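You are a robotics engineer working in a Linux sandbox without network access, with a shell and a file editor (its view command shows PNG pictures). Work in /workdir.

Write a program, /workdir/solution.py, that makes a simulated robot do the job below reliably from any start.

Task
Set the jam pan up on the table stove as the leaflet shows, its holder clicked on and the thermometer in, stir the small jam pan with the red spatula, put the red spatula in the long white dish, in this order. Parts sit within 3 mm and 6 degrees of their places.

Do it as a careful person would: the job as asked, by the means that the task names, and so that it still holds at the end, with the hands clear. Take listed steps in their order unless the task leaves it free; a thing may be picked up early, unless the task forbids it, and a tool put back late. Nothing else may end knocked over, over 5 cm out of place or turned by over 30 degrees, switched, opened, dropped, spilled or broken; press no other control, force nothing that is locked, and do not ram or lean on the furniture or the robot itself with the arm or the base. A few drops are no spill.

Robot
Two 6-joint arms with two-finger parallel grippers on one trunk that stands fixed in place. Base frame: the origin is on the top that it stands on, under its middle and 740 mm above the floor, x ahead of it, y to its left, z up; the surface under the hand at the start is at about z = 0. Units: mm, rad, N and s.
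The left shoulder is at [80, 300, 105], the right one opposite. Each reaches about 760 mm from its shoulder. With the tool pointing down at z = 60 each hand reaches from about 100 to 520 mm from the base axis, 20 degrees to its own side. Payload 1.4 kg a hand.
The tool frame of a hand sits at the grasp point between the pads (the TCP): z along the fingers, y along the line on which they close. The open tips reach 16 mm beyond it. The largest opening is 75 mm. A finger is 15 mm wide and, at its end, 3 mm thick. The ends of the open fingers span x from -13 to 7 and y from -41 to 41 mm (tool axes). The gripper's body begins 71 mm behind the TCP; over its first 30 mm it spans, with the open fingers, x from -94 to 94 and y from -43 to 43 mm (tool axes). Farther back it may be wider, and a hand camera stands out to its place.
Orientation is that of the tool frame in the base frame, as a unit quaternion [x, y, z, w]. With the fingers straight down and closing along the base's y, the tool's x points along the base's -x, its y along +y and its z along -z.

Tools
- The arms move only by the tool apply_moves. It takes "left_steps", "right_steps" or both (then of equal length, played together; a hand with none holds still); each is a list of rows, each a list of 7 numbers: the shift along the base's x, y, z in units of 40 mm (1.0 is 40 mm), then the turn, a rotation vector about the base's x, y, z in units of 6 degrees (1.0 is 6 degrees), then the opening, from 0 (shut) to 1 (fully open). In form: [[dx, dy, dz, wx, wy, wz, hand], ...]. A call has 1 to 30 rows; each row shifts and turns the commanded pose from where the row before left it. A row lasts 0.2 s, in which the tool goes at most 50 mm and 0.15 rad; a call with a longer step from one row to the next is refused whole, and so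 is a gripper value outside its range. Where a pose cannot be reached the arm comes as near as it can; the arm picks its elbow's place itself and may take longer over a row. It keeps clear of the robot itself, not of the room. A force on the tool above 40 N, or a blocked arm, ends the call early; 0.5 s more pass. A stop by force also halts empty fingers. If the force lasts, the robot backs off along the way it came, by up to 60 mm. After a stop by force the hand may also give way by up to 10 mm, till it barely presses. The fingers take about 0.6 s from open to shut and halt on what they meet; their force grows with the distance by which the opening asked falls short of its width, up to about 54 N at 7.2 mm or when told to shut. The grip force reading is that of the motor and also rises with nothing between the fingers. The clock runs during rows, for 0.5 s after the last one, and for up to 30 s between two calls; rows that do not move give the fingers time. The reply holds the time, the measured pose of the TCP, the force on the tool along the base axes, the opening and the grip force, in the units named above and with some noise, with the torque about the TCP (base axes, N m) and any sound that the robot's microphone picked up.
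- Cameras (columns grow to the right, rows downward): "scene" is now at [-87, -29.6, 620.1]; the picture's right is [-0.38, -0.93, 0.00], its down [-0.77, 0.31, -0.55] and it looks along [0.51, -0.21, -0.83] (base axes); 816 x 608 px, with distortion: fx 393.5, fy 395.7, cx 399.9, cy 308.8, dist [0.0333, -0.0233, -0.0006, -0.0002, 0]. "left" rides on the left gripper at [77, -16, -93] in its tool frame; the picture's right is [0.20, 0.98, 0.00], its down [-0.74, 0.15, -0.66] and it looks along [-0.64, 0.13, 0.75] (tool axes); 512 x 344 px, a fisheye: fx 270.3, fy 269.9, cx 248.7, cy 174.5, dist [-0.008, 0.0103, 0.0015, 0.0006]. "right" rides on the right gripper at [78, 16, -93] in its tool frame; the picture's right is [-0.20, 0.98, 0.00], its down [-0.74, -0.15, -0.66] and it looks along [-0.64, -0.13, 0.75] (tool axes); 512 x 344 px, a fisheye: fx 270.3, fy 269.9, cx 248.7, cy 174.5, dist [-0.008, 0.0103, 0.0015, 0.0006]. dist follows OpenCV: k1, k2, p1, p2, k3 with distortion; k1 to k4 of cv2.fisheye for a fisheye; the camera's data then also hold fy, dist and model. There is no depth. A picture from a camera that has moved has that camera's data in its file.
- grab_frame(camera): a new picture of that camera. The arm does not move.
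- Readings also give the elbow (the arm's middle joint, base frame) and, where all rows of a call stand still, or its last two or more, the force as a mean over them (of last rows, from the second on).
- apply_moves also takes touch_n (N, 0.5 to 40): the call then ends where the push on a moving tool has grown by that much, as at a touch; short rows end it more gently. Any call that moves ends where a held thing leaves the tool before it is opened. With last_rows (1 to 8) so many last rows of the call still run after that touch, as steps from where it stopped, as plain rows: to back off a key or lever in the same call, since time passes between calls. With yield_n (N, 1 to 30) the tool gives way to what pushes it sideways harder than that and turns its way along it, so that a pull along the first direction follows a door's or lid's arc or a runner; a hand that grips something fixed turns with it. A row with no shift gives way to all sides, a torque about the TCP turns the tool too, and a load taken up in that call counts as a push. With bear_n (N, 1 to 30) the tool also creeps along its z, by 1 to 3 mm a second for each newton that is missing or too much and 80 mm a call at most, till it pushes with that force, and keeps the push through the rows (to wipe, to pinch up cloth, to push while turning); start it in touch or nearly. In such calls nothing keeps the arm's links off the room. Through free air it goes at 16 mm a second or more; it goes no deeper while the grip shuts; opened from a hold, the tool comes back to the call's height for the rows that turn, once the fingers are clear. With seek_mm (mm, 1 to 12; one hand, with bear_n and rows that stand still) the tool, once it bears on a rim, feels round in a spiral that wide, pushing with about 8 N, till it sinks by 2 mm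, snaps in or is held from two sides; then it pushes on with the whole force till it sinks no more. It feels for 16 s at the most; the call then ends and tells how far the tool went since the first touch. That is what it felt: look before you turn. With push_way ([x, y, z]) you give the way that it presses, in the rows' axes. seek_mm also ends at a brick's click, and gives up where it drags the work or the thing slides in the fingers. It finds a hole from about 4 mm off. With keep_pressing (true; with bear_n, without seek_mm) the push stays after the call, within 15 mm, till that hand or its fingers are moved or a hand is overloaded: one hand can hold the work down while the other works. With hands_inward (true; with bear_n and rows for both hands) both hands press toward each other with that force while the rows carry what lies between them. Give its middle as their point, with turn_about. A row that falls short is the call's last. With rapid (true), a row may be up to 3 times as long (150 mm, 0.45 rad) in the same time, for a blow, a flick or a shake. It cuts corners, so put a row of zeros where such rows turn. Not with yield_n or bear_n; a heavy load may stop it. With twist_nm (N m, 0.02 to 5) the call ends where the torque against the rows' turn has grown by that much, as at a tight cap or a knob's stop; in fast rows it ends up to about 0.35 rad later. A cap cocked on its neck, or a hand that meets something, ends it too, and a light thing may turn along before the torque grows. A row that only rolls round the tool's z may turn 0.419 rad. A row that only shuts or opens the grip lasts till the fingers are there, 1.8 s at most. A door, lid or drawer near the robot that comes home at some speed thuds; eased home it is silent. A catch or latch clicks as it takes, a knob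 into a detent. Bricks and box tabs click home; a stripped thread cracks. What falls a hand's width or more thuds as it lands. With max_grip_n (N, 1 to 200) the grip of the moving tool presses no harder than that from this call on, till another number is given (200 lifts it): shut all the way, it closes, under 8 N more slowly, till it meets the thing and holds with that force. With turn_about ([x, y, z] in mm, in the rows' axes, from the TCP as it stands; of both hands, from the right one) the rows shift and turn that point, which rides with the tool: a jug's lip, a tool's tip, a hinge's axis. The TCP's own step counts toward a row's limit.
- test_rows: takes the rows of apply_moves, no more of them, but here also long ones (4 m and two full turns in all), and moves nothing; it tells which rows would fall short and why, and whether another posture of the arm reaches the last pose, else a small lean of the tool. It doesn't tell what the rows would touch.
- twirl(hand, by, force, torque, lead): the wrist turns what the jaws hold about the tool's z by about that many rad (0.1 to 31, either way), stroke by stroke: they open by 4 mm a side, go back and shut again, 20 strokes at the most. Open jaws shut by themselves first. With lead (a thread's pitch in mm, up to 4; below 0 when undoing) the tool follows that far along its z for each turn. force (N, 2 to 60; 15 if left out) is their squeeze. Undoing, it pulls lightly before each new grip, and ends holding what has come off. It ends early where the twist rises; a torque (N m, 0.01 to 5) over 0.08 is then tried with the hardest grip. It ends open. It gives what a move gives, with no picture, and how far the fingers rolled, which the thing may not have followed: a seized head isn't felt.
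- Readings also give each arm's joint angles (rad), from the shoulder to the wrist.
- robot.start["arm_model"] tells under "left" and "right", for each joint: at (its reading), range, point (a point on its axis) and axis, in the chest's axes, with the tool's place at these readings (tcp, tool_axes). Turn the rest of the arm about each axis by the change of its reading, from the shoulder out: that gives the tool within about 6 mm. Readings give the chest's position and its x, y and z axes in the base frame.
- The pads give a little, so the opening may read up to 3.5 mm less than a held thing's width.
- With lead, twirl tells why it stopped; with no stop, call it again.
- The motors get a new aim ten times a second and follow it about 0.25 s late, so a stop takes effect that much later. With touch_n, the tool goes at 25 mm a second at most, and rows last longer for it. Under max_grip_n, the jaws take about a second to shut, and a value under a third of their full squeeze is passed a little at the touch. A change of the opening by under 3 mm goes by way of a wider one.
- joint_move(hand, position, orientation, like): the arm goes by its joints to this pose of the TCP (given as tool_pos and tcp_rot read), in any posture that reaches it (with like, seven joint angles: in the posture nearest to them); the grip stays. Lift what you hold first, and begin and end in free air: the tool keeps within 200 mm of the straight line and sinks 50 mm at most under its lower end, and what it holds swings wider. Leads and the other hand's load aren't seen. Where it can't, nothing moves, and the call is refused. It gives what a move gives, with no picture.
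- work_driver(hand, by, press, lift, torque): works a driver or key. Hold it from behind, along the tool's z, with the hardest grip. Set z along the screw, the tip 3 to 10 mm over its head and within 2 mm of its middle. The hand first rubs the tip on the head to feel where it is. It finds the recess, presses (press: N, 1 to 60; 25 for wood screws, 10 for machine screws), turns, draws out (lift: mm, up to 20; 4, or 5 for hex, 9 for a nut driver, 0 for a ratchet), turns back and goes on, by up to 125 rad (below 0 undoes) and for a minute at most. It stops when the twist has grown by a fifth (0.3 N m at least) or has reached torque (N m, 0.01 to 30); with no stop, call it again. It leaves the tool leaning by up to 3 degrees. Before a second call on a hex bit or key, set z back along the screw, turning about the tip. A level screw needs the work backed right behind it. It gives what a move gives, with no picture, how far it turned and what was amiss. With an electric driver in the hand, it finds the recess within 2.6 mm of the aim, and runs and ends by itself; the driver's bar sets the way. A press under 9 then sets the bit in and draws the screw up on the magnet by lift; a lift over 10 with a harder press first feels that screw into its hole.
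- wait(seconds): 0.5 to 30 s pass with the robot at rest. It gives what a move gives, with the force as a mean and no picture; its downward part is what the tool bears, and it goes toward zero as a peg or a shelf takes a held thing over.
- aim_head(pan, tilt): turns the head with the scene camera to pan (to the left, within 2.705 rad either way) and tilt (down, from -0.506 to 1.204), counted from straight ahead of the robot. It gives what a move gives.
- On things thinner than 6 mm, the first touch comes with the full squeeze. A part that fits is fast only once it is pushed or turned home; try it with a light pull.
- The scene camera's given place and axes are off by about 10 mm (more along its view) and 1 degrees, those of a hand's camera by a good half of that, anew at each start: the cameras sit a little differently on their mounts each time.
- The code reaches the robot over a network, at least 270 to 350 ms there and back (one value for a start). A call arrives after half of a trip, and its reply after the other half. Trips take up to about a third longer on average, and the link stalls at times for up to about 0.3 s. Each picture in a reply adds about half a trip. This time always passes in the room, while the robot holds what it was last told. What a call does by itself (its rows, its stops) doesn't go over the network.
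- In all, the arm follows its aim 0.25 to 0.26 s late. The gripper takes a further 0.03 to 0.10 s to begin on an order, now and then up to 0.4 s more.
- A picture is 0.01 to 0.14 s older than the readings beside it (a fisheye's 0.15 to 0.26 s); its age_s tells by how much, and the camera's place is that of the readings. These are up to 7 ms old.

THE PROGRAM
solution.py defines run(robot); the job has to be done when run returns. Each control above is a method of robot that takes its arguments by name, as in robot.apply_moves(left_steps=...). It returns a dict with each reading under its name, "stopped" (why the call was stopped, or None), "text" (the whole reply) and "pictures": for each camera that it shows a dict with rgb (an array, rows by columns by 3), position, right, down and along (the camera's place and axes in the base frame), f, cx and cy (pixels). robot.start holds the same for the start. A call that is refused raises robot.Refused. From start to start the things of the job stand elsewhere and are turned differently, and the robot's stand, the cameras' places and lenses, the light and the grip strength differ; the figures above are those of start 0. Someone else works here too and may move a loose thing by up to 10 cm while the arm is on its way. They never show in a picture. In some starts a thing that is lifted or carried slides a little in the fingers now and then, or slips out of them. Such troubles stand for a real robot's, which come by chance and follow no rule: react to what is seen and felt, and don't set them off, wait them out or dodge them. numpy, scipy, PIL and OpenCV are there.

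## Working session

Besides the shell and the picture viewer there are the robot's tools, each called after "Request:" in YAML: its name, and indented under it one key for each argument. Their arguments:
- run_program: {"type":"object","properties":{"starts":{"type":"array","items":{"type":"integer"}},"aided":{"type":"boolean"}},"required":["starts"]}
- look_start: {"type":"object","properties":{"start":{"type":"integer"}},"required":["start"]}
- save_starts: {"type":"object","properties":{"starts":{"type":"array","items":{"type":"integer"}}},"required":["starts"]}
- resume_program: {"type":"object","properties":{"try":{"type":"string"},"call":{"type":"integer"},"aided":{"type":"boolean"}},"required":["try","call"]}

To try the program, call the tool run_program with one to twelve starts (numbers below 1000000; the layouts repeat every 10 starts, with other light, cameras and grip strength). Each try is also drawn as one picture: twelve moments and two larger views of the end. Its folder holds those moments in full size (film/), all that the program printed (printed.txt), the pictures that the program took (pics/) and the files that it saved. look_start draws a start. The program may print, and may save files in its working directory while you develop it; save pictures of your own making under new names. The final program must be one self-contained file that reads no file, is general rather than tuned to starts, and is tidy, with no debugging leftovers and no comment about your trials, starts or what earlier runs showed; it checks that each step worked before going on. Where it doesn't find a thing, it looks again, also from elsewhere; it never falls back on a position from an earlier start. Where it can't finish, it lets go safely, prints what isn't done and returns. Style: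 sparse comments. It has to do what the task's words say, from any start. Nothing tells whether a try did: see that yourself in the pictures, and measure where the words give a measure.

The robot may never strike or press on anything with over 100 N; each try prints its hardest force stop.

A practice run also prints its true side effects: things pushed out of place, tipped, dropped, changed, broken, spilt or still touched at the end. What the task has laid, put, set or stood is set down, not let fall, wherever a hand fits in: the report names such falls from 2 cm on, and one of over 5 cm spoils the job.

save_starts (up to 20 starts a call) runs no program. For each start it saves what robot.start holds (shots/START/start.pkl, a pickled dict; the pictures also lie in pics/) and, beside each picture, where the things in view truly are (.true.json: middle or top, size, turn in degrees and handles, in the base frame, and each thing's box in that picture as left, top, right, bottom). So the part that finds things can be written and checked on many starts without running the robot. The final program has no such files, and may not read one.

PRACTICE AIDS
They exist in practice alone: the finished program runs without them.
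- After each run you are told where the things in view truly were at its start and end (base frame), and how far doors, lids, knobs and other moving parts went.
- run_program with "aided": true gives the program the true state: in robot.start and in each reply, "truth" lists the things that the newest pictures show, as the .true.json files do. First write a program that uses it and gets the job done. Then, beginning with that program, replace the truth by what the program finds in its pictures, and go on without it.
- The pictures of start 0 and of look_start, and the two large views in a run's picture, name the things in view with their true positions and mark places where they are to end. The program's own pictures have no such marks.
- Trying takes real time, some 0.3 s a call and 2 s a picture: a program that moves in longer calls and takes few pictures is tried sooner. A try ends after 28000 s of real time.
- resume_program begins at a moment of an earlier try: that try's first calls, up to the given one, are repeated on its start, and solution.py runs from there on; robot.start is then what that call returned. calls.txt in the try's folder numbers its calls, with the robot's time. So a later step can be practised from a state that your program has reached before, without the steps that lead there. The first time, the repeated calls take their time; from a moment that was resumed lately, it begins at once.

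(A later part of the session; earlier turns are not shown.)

Request:
run_program:
  starts: [160,161,162,163,164,165,166,167,168,169]
  aided: true

```text
start 160: the program ran to its end; ended at 753 s after 376 calls; force stops 0; side effects: none; picture: runs/031_start160/film.png
truly, at the start (base frame, mm): table stove middle [329.0, -255.0, 36.0], turned 99.0 degrees; brass burner crown middle [354.0, -507.0, 18.0], turned -18.0 degrees; small burner lid middle [449.0, -503.0, 20.0], turned -178.0 degrees; pan support middle [218.0, 33.0, 32.0], turned -51.0 degrees; small jam pan middle [471.0, 72.0, 48.0], turned -91.0 degrees; sugar thermometer middle [368.0, -687.0, 28.0], turned -88.0 degrees; thermometer holder middle [246.0, -511.0, 40.0], turned -88.0 degrees; red spatula middle [358.0, -602.0, 28.0], turned -88.0 degrees; stove dish top [595.0, -630.0, 4.0], turned -90.0 degrees; blue t-shirt middle [354.0, 310.0, 32.0], its own corners (two of the hem, then the upper outer ends) [[350.0, 389.0, 1.0], [358.0, 317.0, 1.0], [256.0, 261.0, 1.0], [431.0, 365.0, 1.0]], the middle of its top edge [332.0, 226.0, 5.0], 20% lying open; tool board middle [367.0, -587.0, 20.0], turned -88.0 degrees; green jar cloth middle [628.0, 315.0, 15.0], its own corners [[594.0, 358.0, 3.0], [609.0, 224.0, 35.0], [683.0, 219.0, 10.0], [699.0, 363.0, 1.0]], 39% lying open; pan board middle [379.0, 49.0, 5.0], turned -91.0 degrees; checked tea towel middle [330.0, -828.0, 26.0], its own corners [[342.0, -760.0, 1.0], [235.0, -794.0, 1.0], [270.0, -888.0, 1.0], [355.0, -780.0, 38.0]], 21% lying open
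truly, at the end (base frame, mm): table stove middle [329.0, -255.0, 36.0], turned 99.0 degrees; pan support middle [322.0, -254.0, 78.0], turned -81.0 degrees; small jam pan middle [319.0, -254.0, 130.0], turned 98.0 degrees; sugar thermometer middle [262.0, -262.0, 199.0], turned -82.0 degrees; thermometer holder middle [255.0, -263.0, 167.0], turned 98.0 degrees; red spatula middle [595.0, -631.0, 9.0], turned 0.0 degrees; stove dish top [595.0, -630.0, 4.0], turned -90.0 degrees; pan board middle [379.0, 49.0, 5.0], turned -91.0 degrees; blue t-shirt middle [354.0, 310.0, 32.0], its own corners (two of the hem, then the upper outer ends) [[350.0, 389.0, 1.0], [358.0, 317.0, 1.0], [256.0, 261.0, 1.0], [431.0, 365.0, 1.0]], the middle of its top edge [332.0, 226.0, 5.0], 20% lying open; tool board middle [367.0, -587.0, 20.0], turned -88.0 degrees; green jar cloth middle [628.0, 315.0, 15.0], its own corners [[594.0, 358.0, 3.0], [609.0, 224.0, 35.0], [683.0, 219.0, 10.0], [699.0, 363.0, 1.0]], 39% lying open; checked tea towel middle [330.0, -828.0, 26.0], its own corners [[342.0, -760.0, 1.0], [235.0, -794.0, 1.0], [270.0, -888.0, 1.0], [355.0, -780.0, 38.0]], 21% lying open

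start 161: the program ran to its end; ended at 593 s after 305 calls; force stops 0; side effects: none; picture: runs/031_start161/film.png
truly, at the start (base frame, mm): table stove middle [273.0, 44.0, 36.0], turned 166.0 degrees; brass burner crown middle [347.0, -210.0, 18.0], turned -17.0 degrees; small burner lid middle [442.0, -206.0, 20.0], turned -177.0 degrees; pan support middle [257.0, 362.0, 32.0], turned 128.0 degrees; small jam pan middle [481.0, 385.0, 48.0], turned -90.0 degrees; sugar thermometer middle [362.0, -390.0, 28.0], turned -87.0 degrees; thermometer holder middle [239.0, -215.0, 40.0], turned -87.0 degrees; red spatula middle [351.0, -305.0, 28.0], turned -87.0 degrees; stove dish top [595.0, -330.0, 4.0], turned -90.0 degrees; tool board middle [360.0, -290.0, 20.0], turned -87.0 degrees; pan board middle [390.0, 360.0, 5.0], turned -90.0 degrees; long white dish middle [595.0, -330.0, 8.0], turned -90.0 degrees; checked tea towel middle [330.0, -528.0, 26.0], its own corners [[342.0, -460.0, 1.0], [235.0, -494.0, 1.0], [270.0, -588.0, 1.0], [355.0, -480.0, 38.0]], 21% lying open; blue t-shirt middle [354.0, 610.0, 32.0], its own corners (two of the hem, then the upper outer ends) [[350.0, 689.0, 1.0], [358.0, 617.0, 1.0], [256.0, 561.0, 1.0], [431.0, 665.0, 1.0]], the middle of its top edge [332.0, 526.0, 5.0], 20% lying open; table stove leaflet middle [670.0, 45.0, 133.0], turned -90.0 degrees; green jar cloth middle [628.0, 615.0, 15.0], its own corners [[594.0, 658.0, 3.0], [609.0, 524.0, 35.0], [683.0, 519.0, 10.0], [699.0, 663.0, 1.0]], 39% lying open
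truly, at the end (base frame, mm): table stove middle [273.0, 44.0, 36.0], turned 166.0 degrees; brass burner crown middle [272.0, 38.0, 64.0], turned 166.0 degrees; pan support middle [271.0, 39.0, 78.0], turned -14.0 degrees; small jam pan middle [272.0, 35.0, 130.0], turned 166.0 degrees; sugar thermometer middle [259.0, -22.0, 199.0], turned -15.0 degrees; thermometer holder middle [256.0, -28.0, 167.0], turned 166.0 degrees; red spatula middle [599.0, -327.0, 9.0], turned -1.0 degrees; stove dish top [595.0, -330.0, 4.0], turned -90.0 degrees; pan board middle [390.0, 360.0, 5.0], turned -90.0 degrees; blue t-shirt middle [354.0, 610.0, 32.0], its own corners (two of the hem, then the upper outer ends) [[350.0, 689.0, 1.0], [358.0, 617.0, 1.0], [256.0, 561.0, 1.0], [431.0, 665.0, 1.0]], the middle of its top edge [332.0, 526.0, 5.0], 20% lying open; tool board middle [360.0, -290.0, 20.0], turned -87.0 degrees; checked tea towel middle [330.0, -528.0, 26.0], its own corners [[342.0, -460.0, 1.0], [235.0, -494.0, 1.0], [270.0, -588.0, 1.0], [355.0, -480.0, 38.0]], 21% lying open; long white dish middle [595.0, -330.0, 8.0], turned -90.0 degrees; green jar cloth middle [628.0, 615.0, 15.0], its own corners [[594.0, 658.0, 3.0], [609.0, 524.0, 35.0], [683.0, 519.0, 10.0], [699.0, 663.0, 1.0]], 39% lying open

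start 162: the program ran to its end; ended at 756 s after 362 calls; force stops 0; side effects: none; picture: runs/031_start162/film.png
truly, at the start (base frame, mm): table stove middle [310.0, -268.0, 36.0], turned 170.0 degrees; brass burner crown middle [361.0, -506.0, 18.0], turned -19.0 degrees; small burner lid middle [456.0, -505.0, 20.0], turned -179.0 degrees; pan support middle [229.0, 80.0, 32.0], turned -77.0 degrees; small jam pan middle [455.0, 82.0, 48.0], turned -92.0 degrees; sugar thermometer middle [371.0, -686.0, 28.0], turned -89.0 degrees; thermometer holder middle [253.0, -508.0, 40.0], turned -89.0 degrees; red spatula middle [363.0, -601.0, 28.0], turned -89.0 degrees; stove dish top [595.0, -630.0, 4.0], turned -90.0 degrees; blue t-shirt middle [354.0, 310.0, 32.0], its own corners (two of the hem, then the upper outer ends) [[350.0, 389.0, 1.0], [358.0, 317.0, 1.0], [256.0, 261.0, 1.0], [431.0, 365.0, 1.0]], the middle of its top edge [332.0, 226.0, 5.0], 20% lying open; green jar cloth middle [628.0, 315.0, 15.0], its own corners [[594.0, 358.0, 3.0], [609.0, 224.0, 35.0], [683.0, 219.0, 10.0], [699.0, 363.0, 1.0]], 39% lying open; pan board middle [363.0, 59.0, 5.0], turned -92.0 degrees; table stove leaflet middle [670.0, -255.0, 133.0], turned -90.0 degrees; tool board middle [372.0, -586.0, 20.0], turned -89.0 degrees; long white dish middle [595.0, -630.0, 8.0], turned -90.0 degrees
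truly, at the end (base frame, mm): table stove middle [310.0, -268.0, 36.0], turned 170.0 degrees; pan support middle [309.0, -274.0, 78.0], turned -100.0 degrees; small jam pan middle [308.0, -276.0, 130.0], turned 171.0 degrees; sugar thermometer middle [301.0, -335.0, 199.0], turned -9.0 degrees; thermometer holder middle [299.0, -340.0, 167.0], turned 171.0 degrees; red spatula middle [597.0, -632.0, 9.0], turned 179.0 degrees; stove dish top [595.0, -630.0, 4.0], turned -90.0 degrees; pan board middle [363.0, 60.0, 5.0], turned -92.0 degrees; blue t-shirt middle [354.0, 310.0, 32.0], its own corners (two of the hem, then the upper outer ends) [[350.0, 389.0, 1.0], [358.0, 317.0, 1.0], [256.0, 261.0, 1.0], [431.0, 365.0, 1.0]], the middle of its top edge [332.0, 226.0, 5.0], 20% lying open

start 163: the program ran to its end; ended at 747 s after 391 calls; force stops 0; side effects: none; picture: runs/031_start163/film.png
truly, at the start (base frame, mm): table stove middle [254.0, 44.0, 36.0], turned 174.0 degrees; brass burner crown middle [355.0, -200.0, 18.0], turned -20.0 degrees; small burner lid middle [450.0, -201.0, 20.0], turned 180.0 degrees; pan support middle [300.0, 322.0, 32.0], turned -91.0 degrees; small jam pan middle [476.0, 386.0, 48.0], turned -91.0 degrees; sugar thermometer middle [362.0, -380.0, 28.0], turned -90.0 degrees; thermometer holder middle [247.0, -200.0, 40.0], turned -90.0 degrees; red spatula middle [354.0, -295.0, 28.0], turned -90.0 degrees; stove dish top [595.0, -330.0, 4.0], turned -90.0 degrees; tool board middle [364.0, -280.0, 20.0], turned -90.0 degrees; pan board middle [385.0, 363.0, 5.0], turned -91.0 degrees; long white dish middle [595.0, -330.0, 8.0], turned -90.0 degrees; checked tea towel middle [330.0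, -528.0, 26.0], its own corners [[342.0, -460.0, 1.0], [235.0, -494.0, 1.0], [270.0, -588.0, 1.0], [355.0, -480.0, 38.0]], 21% lying open; blue t-shirt middle [354.0, 610.0, 32.0], its own corners (two of the hem, then the upper outer ends) [[350.0, 689.0, 1.0], [358.0, 617.0, 1.0], [256.0, 561.0, 1.0], [431.0, 665.0, 1.0]], the middle of its top edge [332.0, 526.0, 5.0], 20% lying open; table stove leaflet middle [670.0, 45.0, 133.0], turned -90.0 degrees; green jar cloth middle [628.0, 615.0, 15.0], its own corners [[594.0, 658.0, 3.0], [609.0, 524.0, 35.0], [683.0, 519.0, 10.0], [699.0, 663.0, 1.0]], 39% lying open
truly, at the end (base frame, mm): table stove middle [254.0, 44.0, 36.0], turned 174.0 degrees; brass burner crown middle [254.0, 38.0, 64.0], turned 176.0 degrees; pan support middle [253.0, 39.0, 78.0], turned -96.0 degrees; small jam pan middle [252.0, 36.0, 130.0], turned 174.0 degrees; sugar thermometer middle [246.0, -21.0, 199.0], turned -7.0 degrees; thermometer holder middle [245.0, -29.0, 167.0], turned 174.0 degrees; red spatula middle [596.0, -330.0, 9.0], turned 0.0 degrees; stove dish top [595.0, -330.0, 4.0], turned -90.0 degrees; tool board middle [365.0, -280.0, 20.0], turned -90.0 degrees; pan board middle [385.0, 363.0, 5.0], turned -91.0 degrees; blue t-shirt middle [354.0, 610.0, 32.0], its own corners (two of the hem, then the upper outer ends) [[350.0, 689.0, 1.0], [358.0, 617.0, 1.0], [256.0, 561.0, 1.0], [431.0, 665.0, 1.0]], the middle of its top edge [332.0, 526.0, 5.0], 20% lying open; checked tea towel middle [330.0, -528.0, 26.0], its own corners [[342.0, -460.0, 1.0], [235.0, -494.0, 1.0], [270.0, -588.0, 1.0], [355.0, -480.0, 38.0]], 21% lying open

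start 164: the program ran to its end; ended at 556 s after 277 calls; force stops 0; side effects: none; picture: runs/031_start164/film.png
truly, at the start (base frame, mm): table stove middle [383.0, -242.0, 36.0], turned -75.0 degrees; brass burner crown middle [363.0, -504.0, 18.0], turned -19.0 degrees; small burner lid middle [458.0, -503.0, 20.0], turned -179.0 degrees; pan support middle [253.0, 75.0, 32.0], turned 9.0 degrees; small jam pan middle [481.0, 85.0, 48.0], turned -90.0 degrees; sugar thermometer middle [372.0, -684.0, 28.0], turned -89.0 degrees; thermometer holder middle [255.0, -505.0, 40.0], turned -89.0 degrees; red spatula middle [364.0, -599.0, 28.0], turned -89.0 degrees; stove dish top [595.0, -630.0, 4.0], turned -90.0 degrees; blue t-shirt middle [353.0, 310.0, 32.0], its own corners (two of the hem, then the upper outer ends) [[350.0, 389.0, 1.0], [358.0, 317.0, 1.0], [256.0, 261.0, 1.0], [431.0, 365.0, 1.0]], the middle of its top edge [332.0, 226.0, 5.0], 20% lying open; tool board middle [374.0, -584.0, 20.0], turned -89.0 degrees; green jar cloth middle [628.0, 315.0, 15.0], its own corners [[594.0, 358.0, 3.0], [609.0, 224.0, 35.0], [683.0, 219.0, 10.0], [699.0, 363.0, 1.0]], 39% lying open; pan board middle [390.0, 60.0, 5.0], turned -90.0 degrees; checked tea towel middle [330.0, -828.0, 26.0], its own corners [[342.0, -760.0, 1.0], [235.0, -794.0, 1.0], [270.0, -888.0, 1.0], [355.0, -780.0, 38.0]], 21% lying open
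truly, at the end (base frame, mm): table stove middle [383.0, -242.0, 36.0], turned -75.0 degrees; pan support middle [390.0, -240.0, 78.0], turned -75.0 degrees; small jam pan middle [393.0, -240.0, 130.0], turned -76.0 degrees; sugar thermometer middle [450.0, -227.0, 199.0], turned -76.0 degrees; thermometer holder middle [456.0, -224.0, 167.0], turned -76.0 degrees; red spatula middle [599.0, -629.0, 9.0], turned -1.0 degrees; blue t-shirt middle [354.0, 310.0, 32.0], its own corners (two of the hem, then the upper outer ends) [[350.0, 389.0, 1.0], [358.0, 317.0, 1.0], [256.0, 261.0, 1.0], [431.0, 365.0, 1.0]], the middle of its top edge [332.0, 226.0, 5.0], 20% lying open; pan board middle [390.0, 60.0, 5.0], turned -90.0 degrees; green jar cloth middle [628.0, 315.0, 15.0], its own corners [[594.0, 358.0, 3.0], [609.0, 224.0, 35.0], [683.0, 219.0, 10.0], [699.0, 363.0, 1.0]], 39% lying open

start 165: the program ran to its end; ended at 666 s after 350 calls; force stops 0; side effects: none; picture: runs/031_start165/film.png
truly, at the start (base frame, mm): table stove middle [274.0, 56.0, 36.0], turned 92.0 degrees; brass burner crown middle [346.0, -202.0, 18.0], turned -18.0 degrees; small burner lid middle [441.0, -198.0, 20.0], turned -178.0 degrees; pan support middle [301.0, 314.0, 32.0], turned -92.0 degrees; small jam pan middle [478.0, 377.0, 48.0], turned -92.0 degrees; sugar thermometer middle [360.0, -381.0, 28.0], turned -88.0 degrees; thermometer holder middle [238.0, -206.0, 40.0], turned -88.0 degrees; red spatula middle [349.0, -297.0, 28.0], turned -88.0 degrees; stove dish top [595.0, -330.0, 4.0], turned -90.0 degrees; tool board middle [359.0, -281.0, 20.0], turned -88.0 degrees; pan board middle [386.0, 354.0, 5.0], turned -92.0 degrees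; long white dish middle [595.0, -330.0, 8.0], turned -90.0 degrees; checked tea towel middle [330.0, -528.0, 26.0], its own corners [[342.0, -460.0, 1.0], [235.0, -494.0, 1.0], [270.0, -588.0, 1.0], [355.0, -480.0, 38.0]], 21% lying open; blue t-shirt middle [354.0, 610.0, 32.0], its own corners (two of the hem, then the upper outer ends) [[350.0, 689.0, 1.0], [358.0, 617.0, 1.0], [256.0, 561.0, 1.0], [431.0, 665.0, 1.0]], the middle of its top edge [332.0, 526.0, 5.0], 20% lying open; table stove leaflet middle [670.0, 45.0, 133.0], turned -90.0 degrees; green jar cloth middle [628.0, 615.0, 15.0], its own corners [[594.0, 658.0, 3.0], [609.0, 524.0, 35.0], [683.0, 519.0, 10.0], [699.0, 663.0, 1.0]], 39% lying open
truly, at the end (base frame, mm): table stove middle [274.0, 56.0, 36.0], turned 92.0 degrees; pan support middle [268.0, 57.0, 78.0], turned -178.0 degrees; small jam pan middle [264.0, 56.0, 130.0], turned 93.0 degrees; sugar thermometer middle [207.0, 52.0, 199.0], turned -88.0 degrees; thermometer holder middle [200.0, 52.0, 167.0], turned 92.0 degrees; red spatula middle [598.0, -327.0, 9.0], turned -179.0 degrees; stove dish top [595.0, -330.0, 4.0], turned -90.0 degrees; pan board middle [386.0, 354.0, 5.0], turned -92.0 degrees; tool board middle [359.0, -281.0, 20.0], turned -88.0 degrees; blue t-shirt middle [354.0, 610.0, 32.0], its own corners (two of the hem, then the upper outer ends) [[350.0, 689.0, 1.0], [358.0, 617.0, 1.0], [256.0, 561.0, 1.0], [431.0, 665.0, 1.0]], the middle of its top edge [332.0, 526.0, 5.0], 20% lying open

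start 166: the program ran to its end; ended at 729 s after 359 calls; force stops 0; side effects: none; picture: runs/031_start166/film.png
truly, at the start (base frame, mm): table stove middle [385.0, -279.0, 36.0], turned -81.0 degrees; brass burner crown middle [357.0, -496.0, 18.0], turned -22.0 degrees; small burner lid middle [452.0, -499.0, 20.0], turned 178.0 degrees; pan support middle [249.0, 91.0, 32.0], turned 14.0 degrees; small jam pan middle [481.0, 85.0, 48.0], turned -90.0 degrees; sugar thermometer middle [358.0, -676.0, 28.0], turned -92.0 degrees; thermometer holder middle [249.0, -493.0, 40.0], turned -92.0 degrees; red spatula middle [354.0, -591.0, 28.0], turned -92.0 degrees; stove dish top [595.0, -630.0, 4.0], turned -90.0 degrees; blue t-shirt middle [353.0, 310.0, 32.0], its own corners (two of the hem, then the upper outer ends) [[350.0, 389.0, 1.0], [358.0, 317.0, 1.0], [256.0, 261.0, 1.0], [431.0, 365.0, 1.0]], the middle of its top edge [332.0, 226.0, 5.0], 20% lying open; tool board middle [364.0, -576.0, 20.0], turned -92.0 degrees; green jar cloth middle [628.0, 315.0, 15.0], its own corners [[594.0, 358.0, 3.0], [609.0, 224.0, 35.0], [683.0, 219.0, 10.0], [699.0, 363.0, 1.0]], 39% lying open; pan board middle [390.0, 60.0, 5.0], turned -90.0 degrees; checked tea towel middle [330.0, -828.0, 26.0], its own corners [[342.0, -760.0, 1.0], [235.0, -794.0, 1.0], [270.0, -888.0, 1.0], [355.0, -780.0, 38.0]], 21% lying open
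truly, at the end (base frame, mm): table stove middle [385.0, -279.0, 36.0], turned -81.0 degrees; pan support middle [392.0, -278.0, 78.0], turned -81.0 degrees; small jam pan middle [395.0, -277.0, 130.0], turned -81.0 degrees; sugar thermometer middle [454.0, -269.0, 199.0], turned -83.0 degrees; thermometer holder middle [459.0, -267.0, 167.0], turned -82.0 degrees; red spatula middle [596.0, -632.0, 9.0], turned -1.0 degrees; stove dish top [595.0, -630.0, 4.0], turned -90.0 degrees; blue t-shirt middle [354.0, 310.0, 32.0], its own corners (two of the hem, then the upper outer ends) [[350.0, 389.0, 1.0], [358.0, 317.0, 1.0], [256.0, 261.0, 1.0], [431.0, 365.0, 1.0]], the middle of its top edge [332.0, 226.0, 5.0], 20% lying open; pan board middle [390.0, 60.0, 5.0], turned -90.0 degrees; green jar cloth middle [628.0, 315.0, 15.0], its own corners [[594.0, 358.0, 3.0], [609.0, 224.0, 35.0], [683.0, 219.0, 10.0], [699.0, 363.0, 1.0]], 39% lying open

start 167: the program ran to its end; ended at 668 s after 323 calls; force stops 0; side effects: none; picture: runs/031_start167/film.png
truly, at the start (base frame, mm): table stove middle [408.0, -271.0, 36.0], turned 99.0 degrees; brass burner crown middle [350.0, -506.0, 18.0], turned -25.0 degrees; small burner lid middle [445.0, -515.0, 20.0], turned 175.0 degrees; pan support middle [219.0, 59.0, 32.0], turned -104.0 degrees; small jam pan middle [489.0, 52.0, 48.0], turned 176.0 degrees; sugar thermometer middle [341.0, -686.0, 28.0], turned -95.0 degrees; thermometer holder middle [243.0, -496.0, 40.0], turned -95.0 degrees; red spatula middle [342.0, -601.0, 28.0], turned -95.0 degrees; stove dish top [595.0, -630.0, 4.0], turned -90.0 degrees; blue t-shirt middle [354.0, 310.0, 32.0], its own corners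 (two of the hem, then the upper outer ends) [[350.0, 389.0, 1.0], [358.0, 317.0, 1.0], [256.0, 261.0, 1.0], [431.0, 365.0, 1.0]], the middle of its top edge [332.0, 226.0, 5.0], 20% lying open; tool board middle [353.0, -587.0, 20.0], turned -95.0 degrees; green jar cloth middle [628.0, 315.0, 15.0], its own corners [[594.0, 358.0, 3.0], [609.0, 224.0, 35.0], [683.0, 219.0, 10.0], [699.0, 363.0, 1.0]], 39% lying open; pan board middle [368.0, 58.0, 5.0], turned -92.0 degrees; checked tea towel middle [330.0, -828.0, 26.0], its own corners [[342.0, -760.0, 1.0], [235.0, -794.0, 1.0], [270.0, -888.0, 1.0], [355.0, -780.0, 38.0]], 21% lying open
truly, at the end (base frame, mm): table stove middle [408.0, -271.0, 36.0], turned 99.0 degrees; pan support middle [402.0, -271.0, 78.0], turned 98.0 degrees; small jam pan middle [399.0, -273.0, 130.0], turned 99.0 degrees; sugar thermometer middle [340.0, -282.0, 199.0], turned -80.0 degrees; thermometer holder middle [335.0, -283.0, 167.0], turned 100.0 degrees; red spatula middle [596.0, -631.0, 9.0], turned 0.0 degrees; stove dish top [595.0, -630.0, 4.0], turned -90.0 degrees; pan board middle [368.0, 58.0, 5.0], turned -92.0 degrees; blue t-shirt middle [354.0, 310.0, 32.0], its own corners (two of the hem, then the upper outer ends) [[350.0, 389.0, 1.0], [358.0, 317.0, 1.0], [256.0, 261.0, 1.0], [431.0, 365.0, 1.0]], the middle of its top edge [332.0, 226.0, 5.0], 20% lying open; tool board middle [353.0, -587.0, 20.0], turned -95.0 degrees

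start 168: the program ran to its end; ended at 753 s after 372 calls; force stops 0; side effects: none; picture: runs/031_start168/film.png
truly, at the start (base frame, mm): table stove middle [305.0, -264.0, 36.0], turned 15.0 degrees; brass burner crown middle [365.0, -495.0, 18.0], turned -20.0 degrees; small burner lid middle [460.0, -495.0, 20.0], turned 180.0 degrees; pan support middle [244.0, 44.0, 32.0], turned -110.0 degrees; small jam pan middle [454.0, 80.0, 48.0], turned -91.0 degrees; sugar thermometer middle [373.0, -675.0, 28.0], turned -90.0 degrees; thermometer holder middle [257.0, -495.0, 40.0], turned -90.0 degrees; red spatula middle [365.0, -590.0, 28.0], turned -90.0 degrees; stove dish top [595.0, -630.0, 4.0], turned -90.0 degrees; blue t-shirt middle [354.0, 310.0, 32.0], its own corners (two of the hem, then the upper outer ends) [[350.0, 389.0, 1.0], [358.0, 317.0, 1.0], [256.0, 261.0, 1.0], [431.0, 365.0, 1.0]], the middle of its top edge [332.0, 226.0, 5.0], 20% lying open; tool board middle [375.0, -575.0, 20.0], turned -90.0 degrees; green jar cloth middle [628.0, 315.0, 15.0], its own corners [[594.0, 358.0, 3.0], [609.0, 224.0, 35.0], [683.0, 219.0, 10.0], [699.0, 363.0, 1.0]], 39% lying open; pan board middle [363.0, 57.0, 5.0], turned -91.0 degrees; checked tea towel middle [330.0, -828.0, 26.0], its own corners [[342.0, -760.0, 1.0], [235.0, -794.0, 1.0], [270.0, -888.0, 1.0], [355.0, -780.0, 38.0]], 21% lying open
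truly, at the end (base frame, mm): table stove middle [305.0, -264.0, 36.0], turned 15.0 degrees; pan support middle [302.0, -258.0, 78.0], turned 105.0 degrees; small jam pan middle [302.0, -254.0, 130.0], turned 14.0 degrees; sugar thermometer middle [287.0, -198.0, 199.0], turned 14.0 degrees; thermometer holder middle [286.0, -192.0, 167.0], turned 14.0 degrees; red spatula middle [598.0, -631.0, 9.0], turned -180.0 degrees; stove dish top [595.0, -630.0, 4.0], turned -90.0 degrees; pan board middle [363.0, 57.0, 5.0], turned -91.0 degrees; blue t-shirt middle [354.0, 310.0, 32.0], its own corners (two of the hem, then the upper outer ends) [[350.0, 389.0, 1.0], [358.0, 317.0, 1.0], [256.0, 261.0, 1.0], [431.0, 365.0, 1.0]], the middle of its top edge [332.0, 226.0, 5.0], 20% lying open; tool board middle [375.0, -575.0, 20.0], turned -90.0 degrees; table stove leaflet middle [667.0, -240.0, 133.0], turned -92.0 degrees; green jar cloth middle [628.0, 315.0, 15.0], its own corners [[594.0, 358.0, 3.0], [609.0, 224.0, 35.0], [683.0, 219.0, 10.0], [699.0, 363.0, 1.0]], 39% lying open

start 169: the program ran to its end; ended at 711 s after 354 calls; force stops 0; side effects: none; picture: runs/031_start169/film.png
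truly, at the start (base frame, mm): table stove middle [376.0, -256.0, 36.0], turned -97.0 degrees; brass burner crown middle [365.0, -495.0, 18.0], turned -20.0 degrees; small burner lid middle [460.0, -495.0, 20.0], turned 180.0 degrees; pan support middle [241.0, 77.0, 32.0], turned -157.0 degrees; small jam pan middle [468.0, 75.0, 48.0], turned -91.0 degrees; sugar thermometer middle [373.0, -675.0, 28.0], turned -90.0 degrees; thermometer holder middle [257.0, -495.0, 40.0], turned -90.0 degrees; red spatula middle [365.0, -590.0, 28.0], turned -90.0 degrees; stove dish top [595.0, -630.0, 4.0], turned -90.0 degrees; blue t-shirt middle [353.0, 310.0, 32.0], its own corners (two of the hem, then the upper outer ends) [[350.0, 389.0, 1.0], [358.0, 317.0, 1.0], [256.0, 261.0, 1.0], [431.0, 365.0, 1.0]], the middle of its top edge [332.0, 226.0, 5.0], 20% lying open; green jar cloth middle [628.0, 315.0, 15.0], its own corners [[594.0, 358.0, 3.0], [609.0, 224.0, 35.0], [683.0, 219.0, 10.0], [699.0, 363.0, 1.0]], 39% lying open; pan board middle [376.0, 51.0, 5.0], turned -91.0 degrees; table stove leaflet middle [670.0, -227.0, 133.0], turned -89.0 degrees; tool board middle [375.0, -575.0, 20.0], turned -90.0 degrees; long white dish middle [595.0, -630.0, 8.0], turned -90.0 degrees
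truly, at the end (base frame, mm): table stove middle [376.0, -256.0, 36.0], turned -97.0 degrees; pan support middle [380.0, -258.0, 78.0], turned 173.0 degrees; small jam pan middle [385.0, -258.0, 130.0], turned -96.0 degrees; sugar thermometer middle [443.0, -263.0, 199.0], turned -96.0 degrees; thermometer holder middle [449.0, -265.0, 167.0], turned -96.0 degrees; red spatula middle [596.0, -628.0, 9.0], turned -1.0 degrees; stove dish top [595.0, -630.0, 4.0], turned -90.0 degrees; blue t-shirt middle [354.0, 310.0, 32.0], its own corners (two of the hem, then the upper outer ends) [[350.0, 389.0, 1.0], [358.0, 317.0, 1.0], [256.0, 261.0, 1.0], [431.0, 365.0, 1.0]], the middle of its top edge [332.0, 226.0, 5.0], 20% lying open; green jar cloth middle [628.0, 315.0, 15.0], its own corners [[594.0, 358.0, 3.0], [609.0, 224.0, 35.0], [683.0, 219.0, 10.0], [699.0, 363.0, 1.0]], 39% lying open; pan board middle [376.0, 51.0, 5.0], turned -91.0 degrees; tool board middle [375.0, -575.0, 20.0], turned -90.0 degrees
```

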